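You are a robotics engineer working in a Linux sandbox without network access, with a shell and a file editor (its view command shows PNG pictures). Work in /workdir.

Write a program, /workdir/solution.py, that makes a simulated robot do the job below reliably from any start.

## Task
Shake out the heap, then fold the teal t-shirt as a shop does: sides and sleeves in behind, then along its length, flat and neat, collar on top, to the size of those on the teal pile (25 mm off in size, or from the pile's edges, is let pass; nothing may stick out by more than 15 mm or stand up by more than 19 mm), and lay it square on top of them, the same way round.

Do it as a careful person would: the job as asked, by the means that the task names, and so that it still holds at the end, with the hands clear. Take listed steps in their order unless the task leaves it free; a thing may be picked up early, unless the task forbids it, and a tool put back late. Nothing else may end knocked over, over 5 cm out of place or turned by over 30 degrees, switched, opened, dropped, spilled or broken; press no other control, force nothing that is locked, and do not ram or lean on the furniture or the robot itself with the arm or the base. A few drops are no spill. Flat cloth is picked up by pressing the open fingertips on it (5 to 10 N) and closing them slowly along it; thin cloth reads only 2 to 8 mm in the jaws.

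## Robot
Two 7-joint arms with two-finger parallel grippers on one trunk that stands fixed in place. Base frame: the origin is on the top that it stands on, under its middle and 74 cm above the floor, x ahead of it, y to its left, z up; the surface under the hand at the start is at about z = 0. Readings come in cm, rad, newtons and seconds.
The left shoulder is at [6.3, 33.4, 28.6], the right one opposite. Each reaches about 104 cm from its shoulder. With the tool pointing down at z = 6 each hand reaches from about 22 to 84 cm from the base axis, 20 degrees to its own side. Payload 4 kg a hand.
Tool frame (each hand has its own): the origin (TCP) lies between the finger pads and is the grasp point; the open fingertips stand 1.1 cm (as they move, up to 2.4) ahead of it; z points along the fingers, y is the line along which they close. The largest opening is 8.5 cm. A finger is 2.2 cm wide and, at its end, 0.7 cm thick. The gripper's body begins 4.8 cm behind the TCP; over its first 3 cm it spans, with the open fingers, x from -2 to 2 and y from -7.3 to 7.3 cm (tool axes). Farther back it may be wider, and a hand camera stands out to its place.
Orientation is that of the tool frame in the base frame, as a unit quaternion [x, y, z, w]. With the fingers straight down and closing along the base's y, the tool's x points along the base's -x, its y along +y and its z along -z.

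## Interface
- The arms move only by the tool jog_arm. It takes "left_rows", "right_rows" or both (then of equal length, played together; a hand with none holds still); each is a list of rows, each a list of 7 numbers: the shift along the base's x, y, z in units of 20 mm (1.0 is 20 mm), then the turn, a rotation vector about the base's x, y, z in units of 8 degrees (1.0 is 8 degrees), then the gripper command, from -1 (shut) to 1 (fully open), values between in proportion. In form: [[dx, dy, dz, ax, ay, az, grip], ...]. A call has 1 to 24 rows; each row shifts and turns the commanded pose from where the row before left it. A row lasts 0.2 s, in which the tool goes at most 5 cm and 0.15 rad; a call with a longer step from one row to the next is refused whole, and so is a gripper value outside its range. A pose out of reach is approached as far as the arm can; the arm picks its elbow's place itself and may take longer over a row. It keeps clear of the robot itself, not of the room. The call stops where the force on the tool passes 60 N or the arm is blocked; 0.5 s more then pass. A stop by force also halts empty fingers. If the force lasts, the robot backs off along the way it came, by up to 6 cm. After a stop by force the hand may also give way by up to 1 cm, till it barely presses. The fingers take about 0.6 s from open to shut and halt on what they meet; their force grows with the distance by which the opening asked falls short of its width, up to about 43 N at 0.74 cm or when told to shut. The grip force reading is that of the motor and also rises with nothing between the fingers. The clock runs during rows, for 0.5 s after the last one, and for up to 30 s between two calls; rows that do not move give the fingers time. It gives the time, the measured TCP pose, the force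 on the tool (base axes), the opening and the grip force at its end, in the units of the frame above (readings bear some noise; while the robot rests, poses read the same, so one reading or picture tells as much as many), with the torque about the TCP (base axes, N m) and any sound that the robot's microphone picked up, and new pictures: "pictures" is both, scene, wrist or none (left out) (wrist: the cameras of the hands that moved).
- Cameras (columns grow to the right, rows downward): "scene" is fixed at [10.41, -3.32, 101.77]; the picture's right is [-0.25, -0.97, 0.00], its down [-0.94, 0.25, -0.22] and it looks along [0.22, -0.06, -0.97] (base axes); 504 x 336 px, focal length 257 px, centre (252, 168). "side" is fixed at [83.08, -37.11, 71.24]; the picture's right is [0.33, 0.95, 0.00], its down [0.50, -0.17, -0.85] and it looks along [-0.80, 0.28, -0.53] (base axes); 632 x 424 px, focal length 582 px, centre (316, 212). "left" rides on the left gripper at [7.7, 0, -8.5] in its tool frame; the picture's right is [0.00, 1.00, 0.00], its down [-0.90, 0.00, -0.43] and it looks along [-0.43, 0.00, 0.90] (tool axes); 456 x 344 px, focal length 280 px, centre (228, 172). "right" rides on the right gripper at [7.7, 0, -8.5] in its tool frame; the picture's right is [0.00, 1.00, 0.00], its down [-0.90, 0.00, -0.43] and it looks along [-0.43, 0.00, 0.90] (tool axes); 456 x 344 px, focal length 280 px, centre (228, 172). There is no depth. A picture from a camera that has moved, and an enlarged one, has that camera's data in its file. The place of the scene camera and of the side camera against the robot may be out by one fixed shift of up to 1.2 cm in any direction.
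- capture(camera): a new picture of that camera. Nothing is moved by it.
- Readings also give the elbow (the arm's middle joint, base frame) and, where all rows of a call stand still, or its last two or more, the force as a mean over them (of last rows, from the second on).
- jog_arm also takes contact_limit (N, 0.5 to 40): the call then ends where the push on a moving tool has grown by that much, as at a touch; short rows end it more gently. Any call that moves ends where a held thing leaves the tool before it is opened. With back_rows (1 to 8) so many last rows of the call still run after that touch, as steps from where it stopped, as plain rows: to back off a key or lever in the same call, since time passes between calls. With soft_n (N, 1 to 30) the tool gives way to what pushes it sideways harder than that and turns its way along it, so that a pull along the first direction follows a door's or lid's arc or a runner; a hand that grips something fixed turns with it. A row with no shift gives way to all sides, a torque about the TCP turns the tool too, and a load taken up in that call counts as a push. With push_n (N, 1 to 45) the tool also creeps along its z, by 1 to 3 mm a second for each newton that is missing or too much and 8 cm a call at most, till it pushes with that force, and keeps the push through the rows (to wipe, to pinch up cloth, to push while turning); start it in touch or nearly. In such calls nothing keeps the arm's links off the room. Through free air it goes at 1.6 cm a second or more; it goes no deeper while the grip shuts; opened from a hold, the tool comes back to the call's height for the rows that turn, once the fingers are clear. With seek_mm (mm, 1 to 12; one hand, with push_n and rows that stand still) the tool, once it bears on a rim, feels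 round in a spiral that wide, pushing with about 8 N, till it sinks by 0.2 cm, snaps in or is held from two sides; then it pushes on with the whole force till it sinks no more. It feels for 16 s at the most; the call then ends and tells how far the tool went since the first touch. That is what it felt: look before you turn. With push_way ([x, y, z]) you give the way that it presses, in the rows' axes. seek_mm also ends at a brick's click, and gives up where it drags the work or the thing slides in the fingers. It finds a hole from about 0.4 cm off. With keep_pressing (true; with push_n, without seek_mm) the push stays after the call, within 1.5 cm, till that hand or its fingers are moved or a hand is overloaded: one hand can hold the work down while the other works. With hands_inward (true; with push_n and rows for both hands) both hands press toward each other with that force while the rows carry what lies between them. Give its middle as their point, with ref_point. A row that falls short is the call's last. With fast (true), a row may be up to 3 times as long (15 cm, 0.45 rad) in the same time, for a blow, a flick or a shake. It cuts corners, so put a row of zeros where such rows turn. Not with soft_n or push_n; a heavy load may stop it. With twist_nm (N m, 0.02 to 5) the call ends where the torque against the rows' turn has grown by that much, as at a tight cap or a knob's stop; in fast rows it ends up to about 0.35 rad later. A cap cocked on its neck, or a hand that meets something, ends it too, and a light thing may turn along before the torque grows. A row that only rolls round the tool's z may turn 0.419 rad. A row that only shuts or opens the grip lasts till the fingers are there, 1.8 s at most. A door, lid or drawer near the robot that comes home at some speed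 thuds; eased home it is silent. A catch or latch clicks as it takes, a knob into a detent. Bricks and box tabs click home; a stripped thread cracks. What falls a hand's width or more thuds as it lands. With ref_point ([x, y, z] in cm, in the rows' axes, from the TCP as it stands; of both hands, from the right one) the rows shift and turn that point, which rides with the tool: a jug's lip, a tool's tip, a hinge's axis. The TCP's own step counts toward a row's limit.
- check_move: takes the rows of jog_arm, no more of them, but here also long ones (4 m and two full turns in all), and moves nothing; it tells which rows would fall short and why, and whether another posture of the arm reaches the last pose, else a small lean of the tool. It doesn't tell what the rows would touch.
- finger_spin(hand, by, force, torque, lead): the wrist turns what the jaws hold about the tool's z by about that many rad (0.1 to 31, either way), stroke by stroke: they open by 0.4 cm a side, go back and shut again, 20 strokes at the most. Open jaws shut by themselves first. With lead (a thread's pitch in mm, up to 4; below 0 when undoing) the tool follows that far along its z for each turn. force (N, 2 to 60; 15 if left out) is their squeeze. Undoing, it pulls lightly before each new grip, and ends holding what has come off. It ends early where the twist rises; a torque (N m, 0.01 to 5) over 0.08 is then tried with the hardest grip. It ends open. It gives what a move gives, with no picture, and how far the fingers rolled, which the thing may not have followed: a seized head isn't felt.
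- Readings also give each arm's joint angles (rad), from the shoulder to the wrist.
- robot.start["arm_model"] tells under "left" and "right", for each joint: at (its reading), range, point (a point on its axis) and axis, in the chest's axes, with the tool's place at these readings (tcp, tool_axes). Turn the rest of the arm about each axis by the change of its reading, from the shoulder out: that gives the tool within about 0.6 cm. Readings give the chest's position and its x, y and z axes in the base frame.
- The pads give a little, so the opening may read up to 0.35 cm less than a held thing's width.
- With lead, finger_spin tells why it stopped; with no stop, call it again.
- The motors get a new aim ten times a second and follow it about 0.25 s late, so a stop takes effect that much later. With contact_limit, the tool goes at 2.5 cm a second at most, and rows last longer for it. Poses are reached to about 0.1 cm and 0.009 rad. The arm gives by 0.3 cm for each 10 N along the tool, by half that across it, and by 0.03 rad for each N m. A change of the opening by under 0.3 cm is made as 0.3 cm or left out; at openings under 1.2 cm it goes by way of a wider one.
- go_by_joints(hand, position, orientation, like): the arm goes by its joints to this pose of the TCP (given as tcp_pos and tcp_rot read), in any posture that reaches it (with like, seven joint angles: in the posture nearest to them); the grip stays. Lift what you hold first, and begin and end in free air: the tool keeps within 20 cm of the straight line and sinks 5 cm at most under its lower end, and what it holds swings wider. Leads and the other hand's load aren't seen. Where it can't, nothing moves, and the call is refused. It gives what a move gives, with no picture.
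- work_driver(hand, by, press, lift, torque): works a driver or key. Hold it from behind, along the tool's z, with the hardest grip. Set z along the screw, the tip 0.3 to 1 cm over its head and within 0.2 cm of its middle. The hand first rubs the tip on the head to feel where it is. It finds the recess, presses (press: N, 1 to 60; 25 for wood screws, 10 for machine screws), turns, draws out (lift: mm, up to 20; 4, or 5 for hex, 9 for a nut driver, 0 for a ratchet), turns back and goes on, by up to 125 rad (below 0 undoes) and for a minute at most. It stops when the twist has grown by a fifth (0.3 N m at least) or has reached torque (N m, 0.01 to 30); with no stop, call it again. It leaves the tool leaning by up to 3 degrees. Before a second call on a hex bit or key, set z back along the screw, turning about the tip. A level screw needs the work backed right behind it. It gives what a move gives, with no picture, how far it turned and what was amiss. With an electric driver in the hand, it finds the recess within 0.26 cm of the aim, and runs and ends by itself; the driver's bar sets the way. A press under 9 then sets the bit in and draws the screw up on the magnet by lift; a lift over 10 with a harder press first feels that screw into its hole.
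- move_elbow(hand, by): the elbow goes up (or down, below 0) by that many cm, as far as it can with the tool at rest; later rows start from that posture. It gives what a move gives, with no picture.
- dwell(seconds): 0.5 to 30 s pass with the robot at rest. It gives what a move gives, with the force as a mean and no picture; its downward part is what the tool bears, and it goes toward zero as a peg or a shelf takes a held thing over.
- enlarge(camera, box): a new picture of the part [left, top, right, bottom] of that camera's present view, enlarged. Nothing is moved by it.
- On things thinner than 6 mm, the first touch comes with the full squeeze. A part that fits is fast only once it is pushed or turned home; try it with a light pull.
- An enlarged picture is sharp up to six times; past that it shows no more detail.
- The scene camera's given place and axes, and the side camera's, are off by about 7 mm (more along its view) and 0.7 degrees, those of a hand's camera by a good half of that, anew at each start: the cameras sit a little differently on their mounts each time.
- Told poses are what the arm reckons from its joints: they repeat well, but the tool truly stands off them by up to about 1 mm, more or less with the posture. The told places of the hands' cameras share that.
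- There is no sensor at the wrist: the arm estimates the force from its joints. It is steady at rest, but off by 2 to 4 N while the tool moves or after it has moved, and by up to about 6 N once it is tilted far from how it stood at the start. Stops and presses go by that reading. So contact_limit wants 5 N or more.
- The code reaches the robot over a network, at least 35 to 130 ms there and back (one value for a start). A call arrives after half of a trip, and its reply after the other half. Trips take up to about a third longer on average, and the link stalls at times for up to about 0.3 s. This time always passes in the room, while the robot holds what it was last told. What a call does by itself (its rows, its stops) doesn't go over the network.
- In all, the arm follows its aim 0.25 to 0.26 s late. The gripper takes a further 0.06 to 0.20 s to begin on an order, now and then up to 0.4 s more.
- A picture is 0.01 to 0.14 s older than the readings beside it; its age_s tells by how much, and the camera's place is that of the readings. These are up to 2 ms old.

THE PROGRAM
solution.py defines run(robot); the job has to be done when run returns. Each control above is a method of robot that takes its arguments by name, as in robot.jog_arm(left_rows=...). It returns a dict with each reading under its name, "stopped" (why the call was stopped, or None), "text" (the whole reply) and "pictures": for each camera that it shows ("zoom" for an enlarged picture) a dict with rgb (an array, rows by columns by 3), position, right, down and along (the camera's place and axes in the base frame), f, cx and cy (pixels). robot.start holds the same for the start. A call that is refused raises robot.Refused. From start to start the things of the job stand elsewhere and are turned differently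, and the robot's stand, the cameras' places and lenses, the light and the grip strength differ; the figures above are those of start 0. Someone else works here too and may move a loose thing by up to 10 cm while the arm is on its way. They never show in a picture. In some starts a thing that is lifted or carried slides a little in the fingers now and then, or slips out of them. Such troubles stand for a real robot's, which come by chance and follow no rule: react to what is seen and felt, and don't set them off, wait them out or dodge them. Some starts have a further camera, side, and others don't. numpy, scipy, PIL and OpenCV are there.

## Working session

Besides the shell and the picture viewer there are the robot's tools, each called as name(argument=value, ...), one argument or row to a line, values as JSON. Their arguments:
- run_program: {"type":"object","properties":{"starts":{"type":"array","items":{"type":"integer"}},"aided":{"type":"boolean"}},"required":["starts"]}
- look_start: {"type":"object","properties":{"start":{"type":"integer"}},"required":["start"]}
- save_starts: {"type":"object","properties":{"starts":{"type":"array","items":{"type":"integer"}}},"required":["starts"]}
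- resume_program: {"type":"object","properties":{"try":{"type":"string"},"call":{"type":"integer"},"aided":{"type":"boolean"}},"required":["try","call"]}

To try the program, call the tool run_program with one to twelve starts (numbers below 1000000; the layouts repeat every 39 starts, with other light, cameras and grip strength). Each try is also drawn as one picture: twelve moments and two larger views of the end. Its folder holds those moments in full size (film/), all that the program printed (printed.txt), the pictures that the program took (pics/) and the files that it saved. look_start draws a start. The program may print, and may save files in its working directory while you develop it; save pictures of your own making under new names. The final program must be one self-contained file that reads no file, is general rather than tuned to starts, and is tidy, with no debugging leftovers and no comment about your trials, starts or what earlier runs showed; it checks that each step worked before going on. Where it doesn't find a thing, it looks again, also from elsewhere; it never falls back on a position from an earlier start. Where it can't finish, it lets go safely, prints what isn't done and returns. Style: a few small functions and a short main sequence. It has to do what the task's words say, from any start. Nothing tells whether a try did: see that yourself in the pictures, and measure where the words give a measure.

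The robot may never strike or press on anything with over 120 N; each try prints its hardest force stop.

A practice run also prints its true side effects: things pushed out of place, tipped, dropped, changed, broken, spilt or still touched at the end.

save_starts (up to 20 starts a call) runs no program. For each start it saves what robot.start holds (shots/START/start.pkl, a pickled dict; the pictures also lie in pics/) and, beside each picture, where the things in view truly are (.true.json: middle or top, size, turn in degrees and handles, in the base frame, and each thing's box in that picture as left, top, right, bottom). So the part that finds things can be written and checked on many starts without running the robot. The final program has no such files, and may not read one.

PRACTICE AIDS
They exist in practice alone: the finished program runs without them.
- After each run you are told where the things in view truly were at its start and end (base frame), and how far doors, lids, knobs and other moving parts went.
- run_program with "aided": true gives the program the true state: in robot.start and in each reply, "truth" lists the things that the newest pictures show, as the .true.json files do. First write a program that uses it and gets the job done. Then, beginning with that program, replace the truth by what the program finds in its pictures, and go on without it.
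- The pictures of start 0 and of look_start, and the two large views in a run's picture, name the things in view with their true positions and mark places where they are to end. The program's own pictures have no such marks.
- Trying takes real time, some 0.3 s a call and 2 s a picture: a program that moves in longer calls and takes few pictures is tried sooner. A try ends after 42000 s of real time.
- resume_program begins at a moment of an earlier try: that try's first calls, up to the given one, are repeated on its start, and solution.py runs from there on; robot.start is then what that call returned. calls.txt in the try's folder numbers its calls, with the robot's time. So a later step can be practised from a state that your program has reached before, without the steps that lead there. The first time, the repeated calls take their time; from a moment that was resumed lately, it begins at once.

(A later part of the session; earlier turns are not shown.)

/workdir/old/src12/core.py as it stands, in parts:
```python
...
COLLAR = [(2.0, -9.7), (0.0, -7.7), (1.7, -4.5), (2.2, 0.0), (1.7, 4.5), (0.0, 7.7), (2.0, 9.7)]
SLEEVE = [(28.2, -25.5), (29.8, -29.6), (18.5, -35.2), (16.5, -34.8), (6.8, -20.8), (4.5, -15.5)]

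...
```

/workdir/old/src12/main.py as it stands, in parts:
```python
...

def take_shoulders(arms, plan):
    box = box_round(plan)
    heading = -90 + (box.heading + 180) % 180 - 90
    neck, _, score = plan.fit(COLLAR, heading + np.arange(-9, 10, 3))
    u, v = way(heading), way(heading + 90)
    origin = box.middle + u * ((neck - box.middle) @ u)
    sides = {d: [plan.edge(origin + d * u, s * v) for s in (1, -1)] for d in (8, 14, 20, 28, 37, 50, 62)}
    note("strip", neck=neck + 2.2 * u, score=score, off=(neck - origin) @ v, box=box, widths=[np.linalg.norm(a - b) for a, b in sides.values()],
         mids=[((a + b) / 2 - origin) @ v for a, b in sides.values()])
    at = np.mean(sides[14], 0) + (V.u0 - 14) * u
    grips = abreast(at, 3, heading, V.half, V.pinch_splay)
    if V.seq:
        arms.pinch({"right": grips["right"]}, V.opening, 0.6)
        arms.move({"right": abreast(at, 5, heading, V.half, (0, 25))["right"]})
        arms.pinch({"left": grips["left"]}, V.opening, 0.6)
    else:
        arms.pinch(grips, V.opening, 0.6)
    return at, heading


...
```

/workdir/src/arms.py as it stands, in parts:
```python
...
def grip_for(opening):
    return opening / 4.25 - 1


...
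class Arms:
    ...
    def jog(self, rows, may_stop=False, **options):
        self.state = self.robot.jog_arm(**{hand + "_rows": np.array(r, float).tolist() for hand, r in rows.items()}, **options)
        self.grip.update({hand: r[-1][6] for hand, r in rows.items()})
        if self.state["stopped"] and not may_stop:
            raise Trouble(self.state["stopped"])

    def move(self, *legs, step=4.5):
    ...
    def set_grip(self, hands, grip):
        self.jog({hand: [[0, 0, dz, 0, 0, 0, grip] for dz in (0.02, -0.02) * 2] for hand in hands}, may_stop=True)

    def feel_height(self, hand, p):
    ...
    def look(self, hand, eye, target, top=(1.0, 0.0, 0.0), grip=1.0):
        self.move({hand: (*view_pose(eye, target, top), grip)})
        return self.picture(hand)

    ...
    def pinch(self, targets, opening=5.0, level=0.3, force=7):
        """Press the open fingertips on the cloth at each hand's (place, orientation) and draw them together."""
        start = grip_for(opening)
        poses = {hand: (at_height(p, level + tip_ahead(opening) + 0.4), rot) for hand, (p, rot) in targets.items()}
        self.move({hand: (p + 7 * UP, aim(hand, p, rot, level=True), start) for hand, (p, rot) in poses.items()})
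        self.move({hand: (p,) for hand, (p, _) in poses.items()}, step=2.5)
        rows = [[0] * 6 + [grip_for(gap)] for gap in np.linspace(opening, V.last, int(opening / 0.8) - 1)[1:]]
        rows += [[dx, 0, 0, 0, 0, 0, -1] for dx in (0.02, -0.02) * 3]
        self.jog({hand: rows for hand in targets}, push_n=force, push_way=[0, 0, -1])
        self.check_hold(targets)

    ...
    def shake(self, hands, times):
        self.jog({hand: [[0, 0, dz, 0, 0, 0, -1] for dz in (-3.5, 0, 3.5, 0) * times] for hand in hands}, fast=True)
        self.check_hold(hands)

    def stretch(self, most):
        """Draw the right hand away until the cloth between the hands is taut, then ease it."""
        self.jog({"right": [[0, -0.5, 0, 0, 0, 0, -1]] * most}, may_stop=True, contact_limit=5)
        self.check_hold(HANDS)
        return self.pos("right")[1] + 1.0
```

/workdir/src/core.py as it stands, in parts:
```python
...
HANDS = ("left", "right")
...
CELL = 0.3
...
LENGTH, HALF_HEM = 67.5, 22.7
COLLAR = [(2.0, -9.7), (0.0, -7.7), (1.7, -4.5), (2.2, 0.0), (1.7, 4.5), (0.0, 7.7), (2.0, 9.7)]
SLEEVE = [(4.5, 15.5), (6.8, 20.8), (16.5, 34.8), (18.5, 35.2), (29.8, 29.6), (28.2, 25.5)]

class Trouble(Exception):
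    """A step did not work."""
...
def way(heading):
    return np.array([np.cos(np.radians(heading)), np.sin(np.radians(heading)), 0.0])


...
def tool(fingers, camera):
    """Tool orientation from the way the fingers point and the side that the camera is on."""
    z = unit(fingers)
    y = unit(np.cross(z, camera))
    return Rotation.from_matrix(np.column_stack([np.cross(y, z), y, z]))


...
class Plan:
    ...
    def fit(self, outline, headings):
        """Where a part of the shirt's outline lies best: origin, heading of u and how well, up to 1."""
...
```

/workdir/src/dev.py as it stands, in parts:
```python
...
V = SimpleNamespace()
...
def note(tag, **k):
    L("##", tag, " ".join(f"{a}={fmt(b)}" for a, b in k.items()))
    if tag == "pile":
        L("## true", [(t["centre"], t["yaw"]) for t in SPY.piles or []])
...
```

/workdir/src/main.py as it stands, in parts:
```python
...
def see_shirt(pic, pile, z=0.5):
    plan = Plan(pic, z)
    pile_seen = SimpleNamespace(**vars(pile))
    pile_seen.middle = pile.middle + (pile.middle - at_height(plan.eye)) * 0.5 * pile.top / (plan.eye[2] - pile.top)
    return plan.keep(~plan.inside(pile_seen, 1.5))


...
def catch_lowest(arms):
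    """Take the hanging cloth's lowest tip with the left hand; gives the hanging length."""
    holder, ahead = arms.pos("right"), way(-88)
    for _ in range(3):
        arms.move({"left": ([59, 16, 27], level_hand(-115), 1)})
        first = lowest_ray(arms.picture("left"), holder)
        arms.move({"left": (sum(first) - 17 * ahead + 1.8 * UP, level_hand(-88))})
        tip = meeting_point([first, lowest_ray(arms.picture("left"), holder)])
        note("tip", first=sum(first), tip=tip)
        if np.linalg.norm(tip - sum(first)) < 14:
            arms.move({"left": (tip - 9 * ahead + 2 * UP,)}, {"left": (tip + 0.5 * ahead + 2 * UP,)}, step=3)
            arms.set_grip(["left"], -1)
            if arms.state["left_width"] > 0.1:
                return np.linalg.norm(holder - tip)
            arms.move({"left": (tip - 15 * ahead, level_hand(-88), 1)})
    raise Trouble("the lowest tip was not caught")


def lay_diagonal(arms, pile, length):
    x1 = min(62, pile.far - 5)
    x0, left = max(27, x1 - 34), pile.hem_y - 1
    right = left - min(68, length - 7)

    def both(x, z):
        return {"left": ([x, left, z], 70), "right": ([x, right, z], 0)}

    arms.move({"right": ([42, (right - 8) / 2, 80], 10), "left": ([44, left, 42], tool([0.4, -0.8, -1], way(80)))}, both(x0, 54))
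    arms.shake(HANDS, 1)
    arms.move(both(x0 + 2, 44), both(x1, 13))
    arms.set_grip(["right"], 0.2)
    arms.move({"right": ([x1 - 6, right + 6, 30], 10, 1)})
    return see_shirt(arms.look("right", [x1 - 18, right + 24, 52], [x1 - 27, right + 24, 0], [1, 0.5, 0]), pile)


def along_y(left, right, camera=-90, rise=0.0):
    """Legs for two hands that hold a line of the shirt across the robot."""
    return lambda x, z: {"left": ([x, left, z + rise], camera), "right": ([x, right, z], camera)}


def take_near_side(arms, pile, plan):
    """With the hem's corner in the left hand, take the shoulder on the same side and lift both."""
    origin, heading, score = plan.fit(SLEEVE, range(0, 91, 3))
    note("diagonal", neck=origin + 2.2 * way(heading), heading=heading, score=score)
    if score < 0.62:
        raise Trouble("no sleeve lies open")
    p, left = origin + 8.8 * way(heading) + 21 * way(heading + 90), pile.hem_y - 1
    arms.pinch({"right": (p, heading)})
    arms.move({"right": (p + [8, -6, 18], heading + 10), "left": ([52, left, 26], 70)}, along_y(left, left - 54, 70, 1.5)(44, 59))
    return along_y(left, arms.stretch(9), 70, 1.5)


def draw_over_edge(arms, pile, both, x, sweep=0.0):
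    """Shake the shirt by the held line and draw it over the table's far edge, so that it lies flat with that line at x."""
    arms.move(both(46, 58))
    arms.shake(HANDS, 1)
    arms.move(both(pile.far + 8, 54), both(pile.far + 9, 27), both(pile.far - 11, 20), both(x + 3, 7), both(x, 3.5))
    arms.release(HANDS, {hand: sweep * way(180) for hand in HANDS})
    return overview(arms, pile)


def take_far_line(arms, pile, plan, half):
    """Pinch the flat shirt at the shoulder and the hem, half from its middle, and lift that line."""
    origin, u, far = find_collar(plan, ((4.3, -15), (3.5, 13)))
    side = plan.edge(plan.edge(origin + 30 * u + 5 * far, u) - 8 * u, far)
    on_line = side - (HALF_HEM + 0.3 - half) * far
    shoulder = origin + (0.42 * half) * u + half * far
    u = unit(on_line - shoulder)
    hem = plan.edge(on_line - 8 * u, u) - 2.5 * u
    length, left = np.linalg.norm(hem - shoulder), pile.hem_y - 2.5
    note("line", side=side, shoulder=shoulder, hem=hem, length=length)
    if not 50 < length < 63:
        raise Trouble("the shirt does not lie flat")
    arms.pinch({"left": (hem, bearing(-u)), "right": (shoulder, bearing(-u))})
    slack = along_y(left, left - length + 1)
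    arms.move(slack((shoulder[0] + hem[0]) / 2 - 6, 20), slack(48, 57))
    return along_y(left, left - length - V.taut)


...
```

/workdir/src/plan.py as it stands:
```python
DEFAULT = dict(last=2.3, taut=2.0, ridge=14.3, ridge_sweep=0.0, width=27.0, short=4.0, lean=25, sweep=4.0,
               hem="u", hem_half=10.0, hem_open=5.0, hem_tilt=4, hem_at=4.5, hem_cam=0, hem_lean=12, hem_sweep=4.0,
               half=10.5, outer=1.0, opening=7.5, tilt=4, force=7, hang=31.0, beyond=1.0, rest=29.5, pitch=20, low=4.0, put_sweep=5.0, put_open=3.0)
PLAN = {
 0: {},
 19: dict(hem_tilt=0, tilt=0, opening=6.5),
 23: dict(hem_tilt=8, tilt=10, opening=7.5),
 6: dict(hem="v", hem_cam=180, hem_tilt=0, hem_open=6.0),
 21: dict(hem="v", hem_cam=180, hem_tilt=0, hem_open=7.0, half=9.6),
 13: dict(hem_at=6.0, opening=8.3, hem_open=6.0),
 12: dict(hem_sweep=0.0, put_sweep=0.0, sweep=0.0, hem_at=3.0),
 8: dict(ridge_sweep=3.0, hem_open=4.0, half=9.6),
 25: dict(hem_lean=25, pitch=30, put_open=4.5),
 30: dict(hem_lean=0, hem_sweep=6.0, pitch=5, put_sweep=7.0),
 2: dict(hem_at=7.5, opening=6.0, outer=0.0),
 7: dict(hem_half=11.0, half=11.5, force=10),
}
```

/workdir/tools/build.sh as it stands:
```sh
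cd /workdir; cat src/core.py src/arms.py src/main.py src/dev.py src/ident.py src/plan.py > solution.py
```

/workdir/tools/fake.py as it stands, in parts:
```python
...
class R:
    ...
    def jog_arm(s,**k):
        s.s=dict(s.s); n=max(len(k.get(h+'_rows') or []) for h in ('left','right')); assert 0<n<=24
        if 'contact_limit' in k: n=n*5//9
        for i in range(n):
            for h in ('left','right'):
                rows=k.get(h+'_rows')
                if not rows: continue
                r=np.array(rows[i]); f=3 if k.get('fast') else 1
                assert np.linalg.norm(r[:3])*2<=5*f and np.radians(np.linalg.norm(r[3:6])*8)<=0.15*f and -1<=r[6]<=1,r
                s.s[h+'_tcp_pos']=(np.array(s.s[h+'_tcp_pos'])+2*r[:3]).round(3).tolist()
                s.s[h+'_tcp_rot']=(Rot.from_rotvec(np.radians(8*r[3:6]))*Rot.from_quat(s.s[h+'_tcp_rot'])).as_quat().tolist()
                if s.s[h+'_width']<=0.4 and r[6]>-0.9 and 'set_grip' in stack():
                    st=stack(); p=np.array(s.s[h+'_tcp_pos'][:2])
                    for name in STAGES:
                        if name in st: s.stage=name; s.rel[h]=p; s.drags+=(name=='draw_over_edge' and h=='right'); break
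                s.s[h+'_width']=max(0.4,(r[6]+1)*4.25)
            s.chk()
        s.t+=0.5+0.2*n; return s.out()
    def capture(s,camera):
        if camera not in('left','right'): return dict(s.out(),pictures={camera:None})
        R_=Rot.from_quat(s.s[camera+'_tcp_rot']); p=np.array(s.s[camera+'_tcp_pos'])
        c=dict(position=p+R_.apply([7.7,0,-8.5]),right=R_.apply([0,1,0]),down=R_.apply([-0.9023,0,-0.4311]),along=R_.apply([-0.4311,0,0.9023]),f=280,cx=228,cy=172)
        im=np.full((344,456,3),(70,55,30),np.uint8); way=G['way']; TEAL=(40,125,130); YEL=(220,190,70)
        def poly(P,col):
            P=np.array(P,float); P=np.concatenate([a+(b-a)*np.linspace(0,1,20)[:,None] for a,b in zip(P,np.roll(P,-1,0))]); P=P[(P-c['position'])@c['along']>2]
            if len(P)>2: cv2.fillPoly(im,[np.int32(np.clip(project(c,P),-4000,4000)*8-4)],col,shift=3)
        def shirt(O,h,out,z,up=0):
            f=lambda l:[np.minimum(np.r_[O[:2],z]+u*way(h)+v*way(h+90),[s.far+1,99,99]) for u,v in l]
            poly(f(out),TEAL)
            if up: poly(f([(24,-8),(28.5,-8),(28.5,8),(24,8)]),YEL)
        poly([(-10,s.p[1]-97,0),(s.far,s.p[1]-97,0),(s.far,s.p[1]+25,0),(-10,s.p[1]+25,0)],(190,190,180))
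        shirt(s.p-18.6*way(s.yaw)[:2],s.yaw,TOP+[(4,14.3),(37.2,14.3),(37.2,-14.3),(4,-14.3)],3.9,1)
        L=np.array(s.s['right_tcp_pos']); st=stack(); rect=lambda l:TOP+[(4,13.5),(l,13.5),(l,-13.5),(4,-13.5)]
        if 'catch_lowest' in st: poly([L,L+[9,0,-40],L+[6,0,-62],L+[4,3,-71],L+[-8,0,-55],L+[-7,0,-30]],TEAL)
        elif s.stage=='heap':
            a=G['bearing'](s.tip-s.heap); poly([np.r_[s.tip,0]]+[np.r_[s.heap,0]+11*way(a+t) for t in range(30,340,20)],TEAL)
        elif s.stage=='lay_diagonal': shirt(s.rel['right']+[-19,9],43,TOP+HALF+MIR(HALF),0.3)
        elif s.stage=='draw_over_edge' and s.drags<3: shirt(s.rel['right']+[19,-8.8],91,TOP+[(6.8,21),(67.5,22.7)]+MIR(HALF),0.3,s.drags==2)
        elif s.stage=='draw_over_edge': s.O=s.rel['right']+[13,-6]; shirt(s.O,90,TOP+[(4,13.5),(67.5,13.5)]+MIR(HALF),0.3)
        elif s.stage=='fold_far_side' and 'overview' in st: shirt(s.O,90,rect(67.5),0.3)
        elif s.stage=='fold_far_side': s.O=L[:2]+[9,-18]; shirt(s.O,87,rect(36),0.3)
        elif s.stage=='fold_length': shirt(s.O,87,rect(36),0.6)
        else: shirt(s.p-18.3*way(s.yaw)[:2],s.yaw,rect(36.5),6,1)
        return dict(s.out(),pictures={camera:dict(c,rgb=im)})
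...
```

View /workdir/view/a.png

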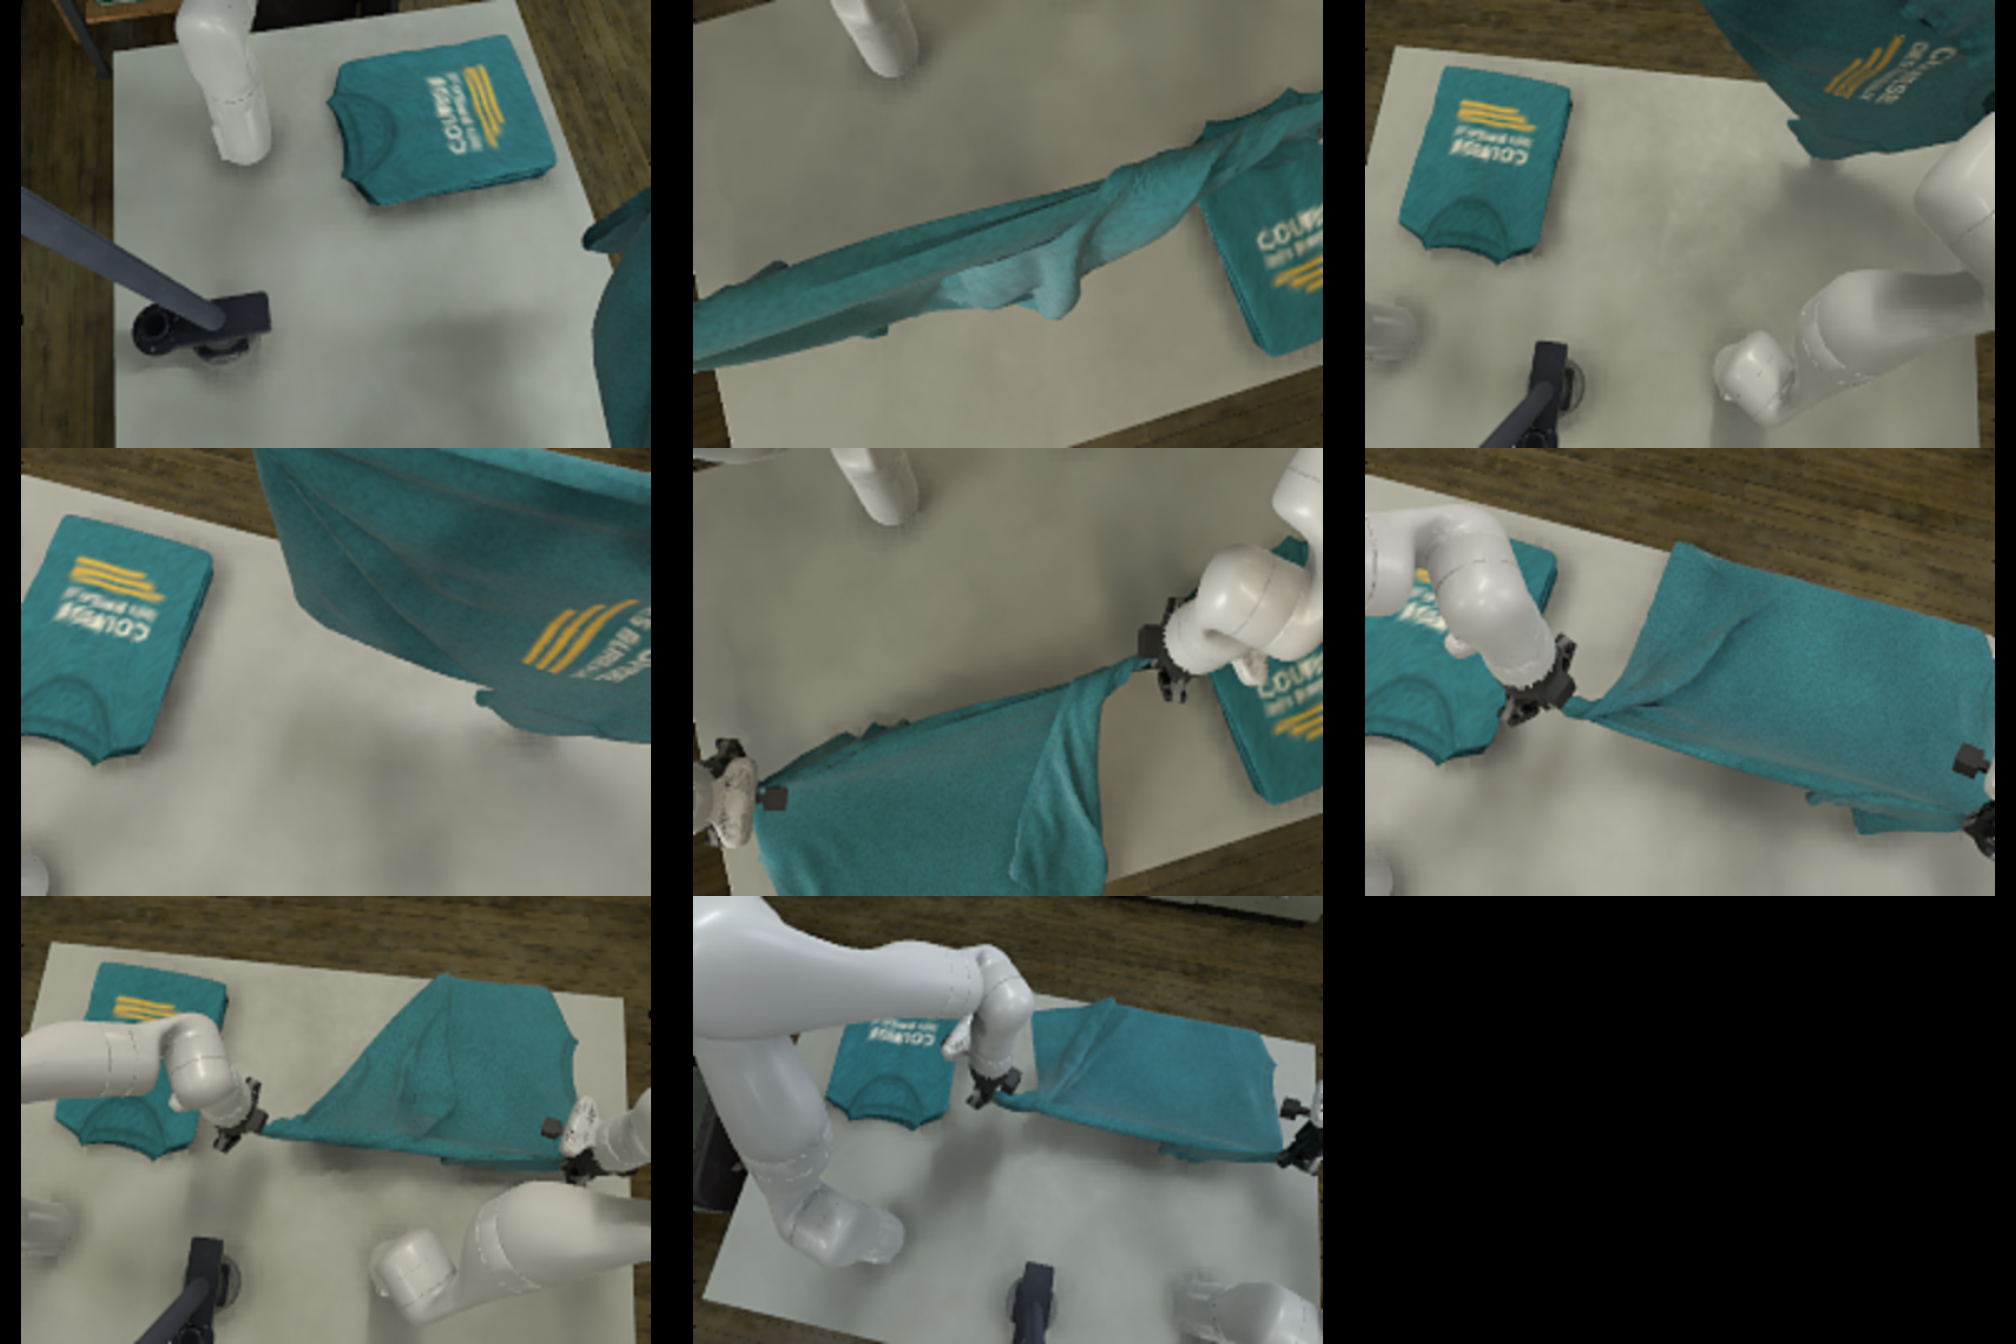

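```bash
cd /workdir; python - <<'EOF'
import re,glob,numpy as np,json
for r in ('012','014'):
  for d in sorted(glob.glob(f'runs/{r}_start*'),key=lambda s:int(s.split('start')[1])):
    L=open(d+'/log.txt').read().split('\n')
    l=[x for x in L if 'PIC catch_lowest' in x]
    if not l: continue
    c=np.array(json.loads(re.search(r'\[\[.*?\]\]',l[-1]).group(0)))
    h=[x for x in L if 'PIC lift_heap-find_tip' in x][-1]; c0=np.array(json.loads(re.search(r'\[\[.*?\]\]',h).group(0)))
    box=np.array(json.loads(re.findall(r'\[\[.*?\]\]',h)[1])).mean(0)
    b=lambda v: round(np.degrees(np.arctan2(v[1],v[0])))
    print(d,'tipdir',b(c0[2]-box),'outward',b(c0[2]-[6,-33 if r=='014' else 33,0]),'hemA',b(c[1]-c[0]),round(np.linalg.norm((c[1]-c[0])[:2])),'slvB',b(c[3]-c[0]),round(np.linalg.norm((c[3]-c[0])[:2])),'z',c[:,2])
EOF
```

```text
runs/012_start0 tipdir 44 outward -56 hemA 131 8 slvB 121 12 z [29.6 51.3 96.2 40.1]
runs/012_start1 tipdir 54 outward -40 hemA 160 12 slvB 151 13 z [27.8 49.8 96.7 37.1]
runs/012_start2 tipdir 52 outward -32 hemA 123 7 slvB 130 11 z [29.1 51.5 97.3 40.4]
runs/012_start7 tipdir 53 outward -47 hemA -157 10 slvB -150 11 z [27.1 49.1 96.5 35.1]
runs/012_start8 tipdir 147 outward -50 hemA -179 10 slvB -174 12 z [27.2 48.7 96.1 37.1]
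runs/012_start13 tipdir 110 outward -44 hemA -120 11 slvB -28 8 z [35.8 57.5 99.2 47.9]
runs/012_start19 tipdir 36 outward -40 hemA -63 7 slvB -75 16 z [ 24.2  45.6 101.5  35. ]
runs/012_start21 tipdir 37 outward -55 hemA 153 14 slvB 148 14 z [28.1 49.7 95.9 37.1]
runs/012_start23 tipdir 34 outward -44 hemA 67 9 slvB 25 11 z [ 23.1  44.8 101.7  32. ]
runs/012_start25 tipdir 121 outward -46 hemA -58 6 slvB -41 6 z [100.6  57.4  23.4  46.1]
runs/012_start30 tipdir 62 outward -42 hemA 172 11 slvB 169 12 z [28.2 50.1 96.4 37.8]
runs/014_start0 tipdir 44 outward 56 hemA -20 11 slvB -13 13 z [ 27.5  49.9 101.2  35.3]
runs/014_start2 tipdir 52 outward 65 hemA -58 6 slvB -41 13 z [ 23.4  45.4 100.9  34.4]
runs/014_start6 tipdir 47 outward 61 hemA -9 6 slvB -25 14 z [ 22.7  44.9 100.2  33.7]
runs/014_start7 tipdir 53 outward 61 hemA -12 9 slvB -14 17 z [ 23.4  45.3 102.   34.8]
runs/014_start8 tipdir 142 outward 36 hemA -126 10 slvB -110 13 z [33.2 55.1 95.9 38.1]
runs/014_start12 tipdir 54 outward 55 hemA -44 6 slvB -46 14 z [ 24.1  45.4 101.1  34.5]
runs/014_start13 tipdir -38 outward -4 hemA 29 12 slvB 67 11 z [ 26.6  48.5 101.   34.4]
runs/014_start19 tipdir 36 outward 65 hemA -13 11 slvB -24 15 z [ 23.3  45.1 101.4  34.3]
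runs/014_start21 tipdir 37 outward 45 hemA -13 8 slvB -27 15 z [ 23.2  44.5 100.8  33.5]
runs/014_start23 tipdir 34 outward 33 hemA 43 10 slvB 11 15 z [ 23.7  45.1 101.1  34.3]
runs/014_start25 tipdir -38 outward 11 hemA -11 12 slvB -14 14 z [ 22.5  43.8 100.4  33.3]
runs/014_start30 tipdir 62 outward 55 hemA -58 6 slvB -65 10 z [ 24.3  45.5 101.1  34.1]
```

```bash
cd /workdir; sed -n '/def test_job/,/^def ident\|^TAB/p' runs/013_start0/solution.py | head -40
```

```text
(no output)
```

```bash
cd /workdir; tail -30 runs/013_start0/solution.py | cut -c1-220
```

```text
import time
def run(robot):
    t0=time.time()
    def j(tag,rows,**k):
        r=robot.jog_arm(left_rows=rows,**k)
        print(tag,r['t'],round(time.time()-t0),r['left_tcp_pos'][2],r['left_force'][2],r['left_width'],r['left_grasp_force'],r['stopped'])
    g=lambda w:[0]*6+[w/4.25-1]
    P=dict(push_n=7,push_way=[0,0,-1])
    j('ramp to 2.45 then shut',[g(4.15),g(3.3),g(2.45),g(0)],**P)
    j('lift 0.6',[[0,0,0.3,0,0,0,-1]])
    j('ask 0.15',[g(0.15)])
    j('shut',[g(0)])
    j('ask 1.2',[g(1.2)])
    j('shut',[g(0)])
    j('ask 1.0 + shut',[g(1.0),g(0)])
    j('lift 4',[[0,0,1,0,0,0,-1]]*2)
```

```bash
cd /workdir; python - <<'EOF'
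import re
s=open('src/arms.py').read()
s=s.replace('''        self.jog({hand: [[0, 0, dz, 0, 0, 0, grip] for dz in (0.02, -0.02) * 2] for hand in hands}, may_stop=True)
''','''        self.jog({hand: [[0] * 6 + [grip]] for hand in hands}, may_stop=True)

    def squeeze(self, hands):
        """Shut anew where the fingers have halted on the cloth's bulk."""
        for opening in V.regrip:
            weak = [hand for hand in hands if self.state[hand + "_grasp_force"] < 16]
            if weak:
                self.jog({hand: [[0] * 6 + [grip] for grip in (grip_for(opening), -1)] for hand in weak}, may_stop=True)
                note("regrip", opening=opening)
''')
s=s.replace('''        rows = [[0] * 6 + [grip_for(gap)] for gap in np.linspace(opening, V.last, int(opening / 0.8) - 1)[1:]]
        rows += [[dx, 0, 0, 0, 0, 0, -1] for dx in (0.02, -0.02) * 3]
        self.jog({hand: rows for hand in targets}, push_n=force, push_way=[0, 0, -1])
''','''        gaps = [*np.linspace(opening, V.last, 1 + int((opening - V.last) / 0.8))[1:], 0]
        self.jog({hand: [[0] * 6 + [grip_for(gap)] for gap in gaps] for hand in targets}, push_n=force, push_way=[0, 0, -1])
        self.squeeze(targets)
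''')
open('src/arms.py','w').write(s)
s=open('src/main.py').read()
s=s.replace('''            if arms.state["left_width"] > 0.1:
''','''            arms.squeeze(["left"])
            if arms.state["left_width"] > 0.1:
''')
a=s.index('def lay_diagonal'); b=s.index('def draw_over_edge')
s=s[:a]+'''def lay_diagonal(arms, pile, length):
    """Shake the shirt between both hands, lay it down toward the robot and free the right hand."""
    x0, left = min(55, pile.far - 10), pile.hem_y - 1
    x1, right = max(22, x0 - 30), left - min(68, length - 7)

    def both(x, z):
        return {"left": ([x, left, z], 70), "right": ([x, right, z], 0)}

    arms.move({"right": ([44, (right - 8) / 2, 80], 10), "left": ([46, left, 42], tool([0.4, -0.8, -1], way(80)))}, both(x0, 54))
    arms.shake(HANDS, 1)
    arms.move(both(x0 - 1, 44), both(x1, 13))
    arms.set_grip(["right"], 0.2)
    arms.move({"right": ([x1 + 6, right + 4, 30], -10, 1)})
    return see_shirt(arms.look("right", [x0 - 3, right + 26, 54], [x0 - 9, right + 26, 0]), pile)


def along_y(left, right, camera=-90, rise=0.0):
    """Legs for two hands that hold a line of the shirt across the robot."""
    return lambda x, z: {"left": ([x, left, z + rise], camera), "right": ([x, right, z], -90)}


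def take_shoulder(arms, pile, plan):
    """With the hem's corner in the left hand, take the shoulder on the same side and lift both."""
    origin, heading, score = plan.fit(SLEEVE, range(90, 181, 3))
    note("diagonal", neck=origin + 2.2 * way(heading), heading=heading, score=score, yellow=plan.yellow.sum() * CELL ** 2)
    if score < 0.55:
        raise Trouble("no sleeve lies open")
    p, left = origin + 8.8 * way(heading) + 21 * way(heading - 90), pile.hem_y - 1
    arms.pinch({"right": (p, heading - 180)})
    arms.move({"right": (p + [-3, -6, 18], heading - 190), "left": ([33, left, 26], 70)}, along_y(left, left - 54, 70, 1.5)(44, 59))
    return along_y(left, arms.stretch(9), 70, 1.5)


'''+s[b:]
s=s.replace('take_near_side','take_shoulder')
s=s.replace('''    on_line = side - (HALF_HEM + 0.3 - half) * far
''','''    half = min(half, pile.far - 4 - max(origin[0], side[0] - HALF_HEM))
    on_line = side - (HALF_HEM + 0.3 - half) * far
''')
open('src/main.py','w').write(s)
s=open('src/core.py').read()
s=s.replace("SLEEVE = [(4.5, 15.5), (6.8, 20.8), (16.5, 34.8), (18.5, 35.2), (29.8, 29.6), (28.2, 25.5)]","SLEEVE = [(28.2, -25.5), (29.8, -29.6), (18.5, -35.2), (16.5, -34.8), (6.8, -20.8), (4.5, -15.5)]")
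open('src/core.py','w').write(s)
s=open('tools/fake.py').read()
s=s.replace("shirt(s.rel['right']+[-19,9],43,","shirt(s.rel['right']+[19,9],137,")
s=s.replace("s.s[h+'_width']=max(0.4,(r[6]+1)*4.25)","s.s[h+'_width']=max(0.4,(r[6]+1)*4.25); s.s[h+'_grasp_force']=30")
open('tools/fake.py','w').write(s)
s=open('src/plan.py').read()
s=s.replace("DEFAULT = dict(last=2.3,","DEFAULT = dict(last=2.3, regrip=(1.0, 1.0),")
s+='''for i, sid in enumerate(PLAN):
    PLAN[sid].update(last=(2.3, 0.75)[i % 2], regrip=((0.45, 1.0), (0.7, 1.0), (1.0, 1.0))[i % 3])
'''
open('src/plan.py','w').write(s)
EOF
sh tools/build.sh; python tools/fake.py 0 19 23 6 21 13 12 8 25 30 2 7 2>&1 | tail -40; grep -E "##|TROUBLE" /tmp/dry/log.txt | cut -c1-200
```

```text
start 0 time 219 lay_on_pile
start 19 time 228 lay_on_pile
start 23 time 223 lay_on_pile
    ('lay_on_pile/pinch', 'arms') (1.79, [[49.0, -19.0, 10.0], [28.0, -18.0, 10.0], 27, 29])
start 6 time 231 lay_on_pile
start 21 time 223 lay_on_pile
    ('fold_length/release', 'arms') (2.86, [[48.0, -20.0, 4.0], [27.0, -19.0, 4.0], 27, 29])
    ('lay_on_pile/pinch', 'arms') (2.93, [[47.0, -18.0, 11.0], [29.0, -21.0, 12.0], 38, 40])
start 13 time 228 lay_on_pile
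start 12 time 222 lay_on_pile
start 8 time 228 lay_on_pile
start 25 time 223 lay_on_pile
start 30 time 227 lay_on_pile
start 2 time 227 lay_on_pile
start 7 time 228 lay_on_pile
## pile pile={middle=[44.6, 30.4, 0.0] heading=5.88 length=36.95 width=28.6 top=5.1 far=67.2 hem_y=7.36}
## true []
## tip first=[46.1, -8.9, 28.3] tip=[48.9, -5.2, 28.2]
## caught length=70.99
## diagonal neck=[42.7, -47.0, 0.0] heading=137.45 score=0.94 yellow=0.0
## collar neck=[34.2, -58.3, 0.0] heading=91.05 score=0.99 yellow=0.0
## line side=[56.3, -0.3, 0.0] shoulder=[54.3, -51.6, 0.0] hem=[53.4, 5.2, 0.0] length=56.82
## collar neck=[34.2, -60.6, 0.0] heading=91.35 score=0.98 yellow=75.24
## line side=[56.3, -2.6, 0.0] shoulder=[48.4, -56.5, 0.0] hem=[47.6, 2.5, 0.0] length=59.0
## collar neck=[28.2, -59.9, 0.0] heading=89.93 score=0.97 yellow=0.0
## half near=[-13.4, -13.5] grips=[[18.1, 32.7], [64.7, 20.7]]
## collar neck=[28.2, -59.9, 0.0] heading=90.01 score=0.95 yellow=0.0
## strip widths=[27.1, 27.1, 27.1, 27.1, 27.1, 27.1] mids=[0.1, 0.2, 0.2, 0.2, 0.2, 0.2]
## hem ends=[66.0, 66.0]
## collar neck=[37.6, -20.2, 0.0] heading=86.95 score=0.97 yellow=0.0
## collar neck=[37.3, -20.4, 0.0] heading=87.0 score=0.98 yellow=0.0
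## packet widths=[26.9, 27.2, 27.2, 27.1] mids=[-0.2, 0.0, -0.0, -0.1]
```

run_program(
  starts=[0,19,23,6,21,13,12,8,25,30,2,7],
  aided=true,
)

```text
start 0: the program ran to its end; ended at 324 s after 133 calls; force stops 0; side effects: none; picture: runs/015_start0/film.png
truly, at the start (base frame, cm): teal t-shirt middle [18.2, -11.7, 4.4], its own corners (two of the hem, then the upper outer ends) [[27.6, -12.3, 0.4], [16.8, -13.4, 0.2], [28.1, -0.2, 1.2], [24.0, -18.6, 0.1]], the middle of its top edge [7.7, -6.9, 0.4], 12% lying open; folded teal t-shirt middle [36.9, 24.4, 2.9], turned 90.0 degrees; folded teal t-shirt middle [35.1, 25.3, 0.9], turned 87.0 degrees
truly, at the end (base frame, cm): teal t-shirt middle [39.2, 17.4, 4.9], its own corners (two of the hem, then the upper outer ends) [[28.9, -2.0, 0.2], [42.1, 6.8, 3.0], [37.9, 37.4, 4.0], [40.1, 23.0, 4.0]], the middle of its top edge [24.8, 26.5, 6.1], 29% lying open; folded teal t-shirt middle [36.9, 24.4, 2.9], turned 90.0 degrees; folded teal t-shirt middle [35.1, 25.3, 0.9], turned 87.0 degrees

start 19: the program ran to its end; ended at 298 s after 117 calls; force stops 0; side effects: none; picture: runs/015_start19/film.png
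truly, at the start (base frame, cm): teal t-shirt middle [17.0, 4.4, 4.4], its own corners (two of the hem, then the upper outer ends) [[26.3, 2.4, 0.4], [15.5, 2.9, 0.2], [28.5, 14.4, 1.2], [21.8, -3.3, 0.1]], the middle of its top edge [7.4, 10.7, 0.4], 12% lying open; folded teal t-shirt middle [41.4, 40.4, 2.9], turned 93.0 degrees; folded teal t-shirt middle [39.7, 40.7, 0.9], turned 91.0 degrees
truly, at the end (base frame, cm): teal t-shirt middle [42.2, 5.6, 1.2], its own corners (two of the hem, then the upper outer ends) [[32.0, -5.0, 2.1], [47.4, -7.8, 1.0], [36.9, 0.1, 1.9], [47.7, -0.6, 1.2]], the middle of its top edge [38.5, -13.3, 0.2], 29% lying open; folded teal t-shirt middle [41.4, 40.4, 2.9], turned 93.0 degrees; folded teal t-shirt middle [39.7, 40.7, 0.9], turned 91.0 degrees
trouble the left hand holds no cloth

start 23: the program ran to its end; ended at 336 s after 121 calls; force stops 0; side effects: none; picture: runs/015_start23/film.png
truly, at the start (base frame, cm): teal t-shirt middle [34.7, -15.7, 4.4], its own corners (two of the hem, then the upper outer ends) [[43.9, -17.9, 0.4], [33.1, -17.2, 0.2], [46.5, -6.2, 1.2], [39.3, -23.6, 0.1]], the middle of its top edge [25.3, -9.1, 0.4], 12% lying open; folded teal t-shirt middle [50.3, 20.2, 2.9], turned 92.0 degrees; folded teal t-shirt middle [48.5, 20.8, 0.9], turned 89.0 degrees
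truly, at the end (base frame, cm): teal t-shirt middle [39.5, -9.6, 1.3], its own corners (two of the hem, then the upper outer ends) [[31.9, -24.1, 1.0], [46.0, -24.5, 1.6], [36.2, -15.1, 1.5], [45.2, -14.6, 0.5]], the middle of its top edge [35.7, -27.0, 0.2], 28% lying open
trouble the left hand holds no cloth

start 6: the program ran to its end; ended at 292 s after 114 calls; force stops 0; side effects: run shirt is still touched; picture: runs/015_start6/film.png
truly, at the start (base frame, cm): teal t-shirt middle [25.0, 5.4, 4.4], its own corners (two of the hem, then the upper outer ends) [[34.4, 5.2, 0.4], [23.7, 3.6, 0.2], [34.3, 17.3, 1.2], [31.2, -1.3, 0.1]], the middle of its top edge [14.3, 9.6, 0.4], 12% lying open; folded teal t-shirt middle [52.2, 39.5, 2.9], turned 91.0 degrees; folded teal t-shirt middle [50.4, 40.1, 0.9], turned 89.0 degrees
truly, at the end (base frame, cm): teal t-shirt middle [40.8, -9.2, 1.5], its own corners (two of the hem, then the upper outer ends) [[28.9, -29.2, 2.3], [44.1, -28.2, 3.2], [38.3, -6.4, 1.7], [47.9, -4.4, 0.6]], the middle of its top edge [43.1, -18.3, 0.2], 29% lying open
trouble the left hand holds no cloth

start 21: the program ran to its end; ended at 293 s after 109 calls; force stops 0; side effects: run shirt is still touched; picture: runs/015_start21/film.png
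truly, at the start (base frame, cm): teal t-shirt middle [22.0, -16.5, 4.4], its own corners (two of the hem, then the upper outer ends) [[31.3, -18.2, 0.4], [20.5, -18.1, 0.2], [33.1, -6.2, 1.2], [27.1, -24.1, 0.1]], the middle of its top edge [12.2, -10.5, 0.4], 12% lying open; folded teal t-shirt middle [39.0, 20.0, 2.9], turned 86.0 degrees
truly, at the end (base frame, cm): teal t-shirt middle [36.0, -13.1, 1.3], its own corners (two of the hem, then the upper outer ends) [[18.1, -20.9, 1.0], [31.6, -28.9, 4.5], [42.6, -17.4, 1.7], [43.6, -13.3, 0.6]], the middle of its top edge [39.6, -26.4, 0.2], 30% lying open
trouble stopped in row 1 (left hand): the arm was blocked (arm near the other arm); the commanded pose is now the measured one

start 13: the program ran to its end; ended at 314 s after 131 calls; force stops 0; side effects: none; picture: runs/015_start13/film.png
truly, at the start (base frame, cm): teal t-shirt middle [53.2, -28.8, 4.4], its own corners (two of the hem, then the upper outer ends) [[54.0, -38.2, 0.3], [51.4, -27.8, 0.2], [65.8, -36.9, 1.2], [47.3, -35.7, 0.1]], the middle of its top edge [56.4, -17.9, 0.5], 12% lying open; folded teal t-shirt middle [49.8, 22.4, 2.9], turned 97.0 degrees; folded teal t-shirt middle [48.1, 22.3, 0.9], turned 94.0 degrees
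truly, at the end (base frame, cm): teal t-shirt middle [54.8, 21.1, 6.2], its own corners (two of the hem, then the upper outer ends) [[35.4, 16.3, 5.8], [39.0, 30.3, 5.4], [59.3, 21.1, 4.4], [57.3, 19.7, 6.5]], the middle of its top edge [46.0, 19.5, 6.4], 25% lying open; folded teal t-shirt middle [49.8, 22.4, 2.9], turned 97.0 degrees; folded teal t-shirt middle [48.1, 22.3, 0.9], turned 94.0 degrees

start 12: the program ran to its end; ended at 345 s after 136 calls; force stops 0; side effects: none; picture: runs/015_start12/film.png
truly, at the start (base frame, cm): teal t-shirt middle [25.8, -6.4, 4.4], its own corners (two of the hem, then the upper outer ends) [[35.2, -5.4, 0.4], [24.8, -8.4, 0.2], [33.5, 6.6, 1.2], [32.8, -12.3, 0.1]], the middle of its top edge [14.7, -3.5, 0.4], 12% lying open; folded teal t-shirt middle [40.0, 30.3, 2.9], turned 93.0 degrees; folded teal t-shirt middle [38.3, 30.8, 0.9], turned 90.0 degrees
truly, at the end (base frame, cm): teal t-shirt middle [43.2, 32.4, 5.7], its own corners (two of the hem, then the upper outer ends) [[28.8, 24.7, 5.2], [31.3, 36.1, 4.3], [39.5, 31.5, 5.2], [42.5, 34.4, 5.6]], the middle of its top edge [30.9, 30.8, 5.9], 25% lying open; folded teal t-shirt middle [40.0, 30.3, 2.9], turned 93.0 degrees; folded teal t-shirt middle [38.3, 30.8, 0.9], turned 90.0 degrees

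start 8: the program ran to its end; ended at 323 s after 134 calls; force stops 0; side effects: none; picture: runs/015_start8/film.png
truly, at the start (base frame, cm): teal t-shirt middle [57.8, -12.2, 4.4], its own corners (two of the hem, then the upper outer ends) [[57.0, -2.8, 0.3], [59.6, -13.2, 0.2], [45.2, -4.1, 1.2], [63.7, -5.3, 0.1]], the middle of its top edge [54.6, -23.1, 0.5], 12% lying open
truly, at the end (base frame, cm): teal t-shirt middle [54.5, 36.6, 5.5], its own corners (two of the hem, then the upper outer ends) [[38.2, 30.6, 5.8], [37.8, 42.6, 5.1], [50.5, 29.6, 5.2], [51.7, 41.4, 5.2]], the middle of its top edge [43.6, 34.8, 8.0], 25% lying open; folded teal t-shirt middle [49.6, 36.6, 2.9], turned 91.0 degrees; folded teal t-shirt middle [47.9, 37.4, 0.9], turned 88.0 degrees
truly, parts that move: brown carton back bottom flap turns from 90 (shut) to 0 (open) degrees: 0 at the start, 0 to 0 on the way, 0 at the end; brown carton front bottom flap turns from 90 (shut) to 0 (open) degrees: 0 at the start, 0 to 0 on the way, 0 at the end; brown carton left bottom flap turns from 90 (shut) to 0 (open) degrees: 0 at the start, 0 to 0 on the way, 0 at the end

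start 25: the program ran to its end; ended at 369 s after 139 calls; force stops 0; side effects: none; picture: runs/015_start25/film.png
truly, at the start (base frame, cm): teal t-shirt middle [48.2, -13.9, 4.4], its own corners (two of the hem, then the upper outer ends) [[49.0, -23.2, 0.3], [46.4, -12.8, 0.2], [60.7, -21.9, 1.2], [42.3, -20.7, 0.1]], the middle of its top edge [51.4, -2.9, 0.5], 12% lying open
truly, at the end (base frame, cm): teal t-shirt middle [51.1, 40.3, 5.9], its own corners (two of the hem, then the upper outer ends) [[37.9, 28.3, 4.7], [33.4, 39.5, 5.5], [50.6, 44.8, 9.8], [47.8, 41.3, 5.4]], the middle of its top edge [43.7, 50.8, 4.3], 27% lying open; folded teal t-shirt middle [43.0, 34.9, 2.9], turned 90.0 degrees; folded teal t-shirt middle [41.3, 35.8, 0.9], turned 87.0 degrees

start 30: the program ran to its end; ended at 323 s after 131 calls; force stops 0; side effects: none; picture: runs/015_start30/film.png
truly, at the start (base frame, cm): teal t-shirt middle [28.5, -6.2, 4.4], its own corners (two of the hem, then the upper outer ends) [[37.6, -3.8, 0.4], [27.8, -8.3, 0.2], [34.3, 7.8, 1.2], [36.2, -11.0, 0.1]], the middle of its top edge [17.1, -4.9, 0.4], 12% lying open; folded teal t-shirt middle [48.3, 29.9, 2.9], turned 81.0 degrees; folded teal t-shirt middle [46.9, 31.1, 0.9], turned 79.0 degrees
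truly, at the end (base frame, cm): teal t-shirt middle [51.3, 24.6, 6.1], its own corners (two of the hem, then the upper outer ends) [[48.5, 26.8, 4.4], [52.2, 18.5, 6.6], [55.1, 40.1, 4.0], [52.1, 18.0, 7.9]], the middle of its top edge [34.4, 33.4, 4.1], 24% lying open; folded teal t-shirt middle [48.3, 29.9, 2.9], turned 81.0 degrees; folded teal t-shirt middle [46.9, 31.1, 0.9], turned 79.0 degrees

start 2: the program ran to its end; ended at 304 s after 118 calls; force stops 0; side effects: run shirt is still touched; picture: runs/015_start2/film.png
truly, at the start (base frame, cm): teal t-shirt middle [21.3, 5.7, 4.4], its own corners (two of the hem, then the upper outer ends) [[30.7, 6.4, 0.4], [20.2, 3.8, 0.2], [29.5, 18.5, 1.2], [28.1, -0.4, 0.1]], the middle of its top edge [10.3, 9.0, 0.4], 12% lying open; folded teal t-shirt middle [46.4, 39.9, 2.9], turned 94.0 degrees; folded teal t-shirt middle [44.7, 40.2, 0.9], turned 91.0 degrees
truly, at the end (base frame, cm): teal t-shirt middle [38.5, 2.6, 1.2], its own corners (two of the hem, then the upper outer ends) [[28.8, -9.5, 2.8], [45.0, -12.7, 1.3], [30.6, -2.6, 1.1], [43.7, -4.1, 0.9]], the middle of its top edge [35.5, -16.3, 0.2], 30% lying open
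trouble the right hand holds no cloth

start 7: the program ran to its end; ended at 360 s after 139 calls; force stops 0; side effects: none; picture: runs/015_start7/film.png
truly, at the start (base frame, cm): teal t-shirt middle [21.0, -4.1, 4.4], its own corners (two of the hem, then the upper outer ends) [[30.4, -3.1, 0.4], [19.9, -6.0, 0.2], [28.8, 8.9, 1.2], [27.9, -10.0, 0.1]], the middle of its top edge [9.8, -1.0, 0.4], 12% lying open; folded teal t-shirt middle [44.4, 30.3, 2.9], turned 96.0 degrees; folded teal t-shirt middle [42.8, 30.3, 0.9], turned 93.0 degrees
truly, at the end (base frame, cm): teal t-shirt middle [46.9, 31.4, 5.3], its own corners (two of the hem, then the upper outer ends) [[31.0, 23.7, 5.8], [30.2, 35.2, 7.3], [47.3, 27.9, 4.4], [44.9, 35.3, 5.9]], the middle of its top edge [32.1, 30.6, 5.1], 27% lying open; folded teal t-shirt middle [44.4, 30.3, 2.9], turned 96.0 degrees; folded teal t-shirt middle [42.8, 30.3, 0.9], turned 93.0 degrees
```

```bash
cd /workdir; grep -E "PIC" runs/015_start7/log.txt | cut -d' ' -f1-3 | tr '\n' ';'; echo; tail -1 runs/015_start7/log.txt | cut -c1-100; cat tools/rp.py
```

```text
4 PIC find_pile-look_left;9 PIC find_pile-look_left;12 PIC lift_heap-overview_right;16 PIC lift_heap-find_tip_right;26 PIC catch_lowest_left;28 PIC catch_lowest_left;37 PIC lay_diagonal-look_right;53 PIC draw_over_edge-overview_right;69 PIC draw_over_edge-overview_right;84 PIC draw_over_edge-overview_right;90 PIC side_side;95 PIC fold_far_side-overview_right;104 PIC drawn_scene;105 PIC drawn_side;107 PIC fold_length_left;109 PIC hem_side;114 PIC fold_length-look_left;120 PIC clamp_side;122 PIC lifted_scene;123 PIC lifted_side;125 PIC over_side;127 PIC put_side;132 PIC end0_left;134 PIC end1_left;135 PIC end_side;138 PIC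 endlow_right;
139 inspect/move t=359.6 real=6111 | [47.4, 31.01, 39.95] F[0.8, 1.0, 1.3] w8.52/0.0 | [41.98, -25.0
import sys,glob,os,re,json; sys.path.insert(0,os.path.dirname(__file__))
from common import *
def pics(run,sid):
    d=f'/workdir/runs/{int(run):03d}_start{sid}'
    files=sorted(f for f in glob.glob(d+'/pics/*.png') if not os.path.basename(f).startswith('000'))
    files.sort(key=lambda f:int(os.path.basename(f).split('_')[0]))
    lines=[l for l in open(d+'/log.txt') if ' PIC ' in l]
    out=[]
    for f,l in zip(files,lines):
        m=re.match(r'(\d+) PIC (\S+) ?(.*)',l.strip()); t=None
        if m.group(3):
            mm=re.match(r'(\[\[.*?\]\]) neck (\[.*?\]) open (\S+) top (\S+) box (\[\[.*\]\])',m.group(3))
            if mm: t=dict(own_corners=json.loads(mm.group(1)),neck=json.loads(mm.group(2)),open=float(mm.group(3)),top=float(mm.group(4)),box=json.loads(mm.group(5)))
        out.append((m.group(2),f,t))
    return out
def sids(run): return sorted(int(f.split('start')[-1]) for f in glob.glob(f'/workdir/runs/{int(run):03d}_start*'))
if __name__=='__main__':
    # rp.py out ncol scale mode run sids(,|all) tagregex
    out,n,sc,mode,run,ss,pat=sys.argv[1],int(sys.argv[2]),float(sys.argv[3]),sys.argv[4],sys.argv[5],sys.argv[6],sys.argv[7]
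    ims=[]
    for sid in (sids(run) if ss=='all' else ss.split(',')):
        for tag,f,t in pics(run,sid):
            if not re.search(pat,tag): continue
            c=load(f); pts=(t['own_corners']+[t['neck']]) if t else []
            if mode=='ortho':
                res=0.25/sc; im=ortho(c,0,85,-75,35,res); uv=[((35-p[1])/res,(85-p[0])/res) for p in pts]; im=grid(im,85,35,res)
            else:
                k=sc*456/c['rgb'].shape[1]
                im=np.ascontiguousarray(cv2.resize(c['rgb'],None,fx=k,fy=k,interpolation=cv2.INTER_AREA if k<1 else cv2.INTER_CUBIC)); uv=[project(c,p)*k for p in pts]
            for i,p in enumerate(uv):
                if np.abs(p).max()<3000: cv2.circle(im,(int(p[0]),int(p[1])),2,[(255,0,0),(255,128,0),(255,0,255),(80,80,255),(255,255,255)][i],-1)
            cv2.putText(im,f"{sid} {tag} top={t['top'] if t else ''}",(3,14),0,0.45,(255,255,0),1)
            ims.append(im)
    save(out,tile(ims,n))
```

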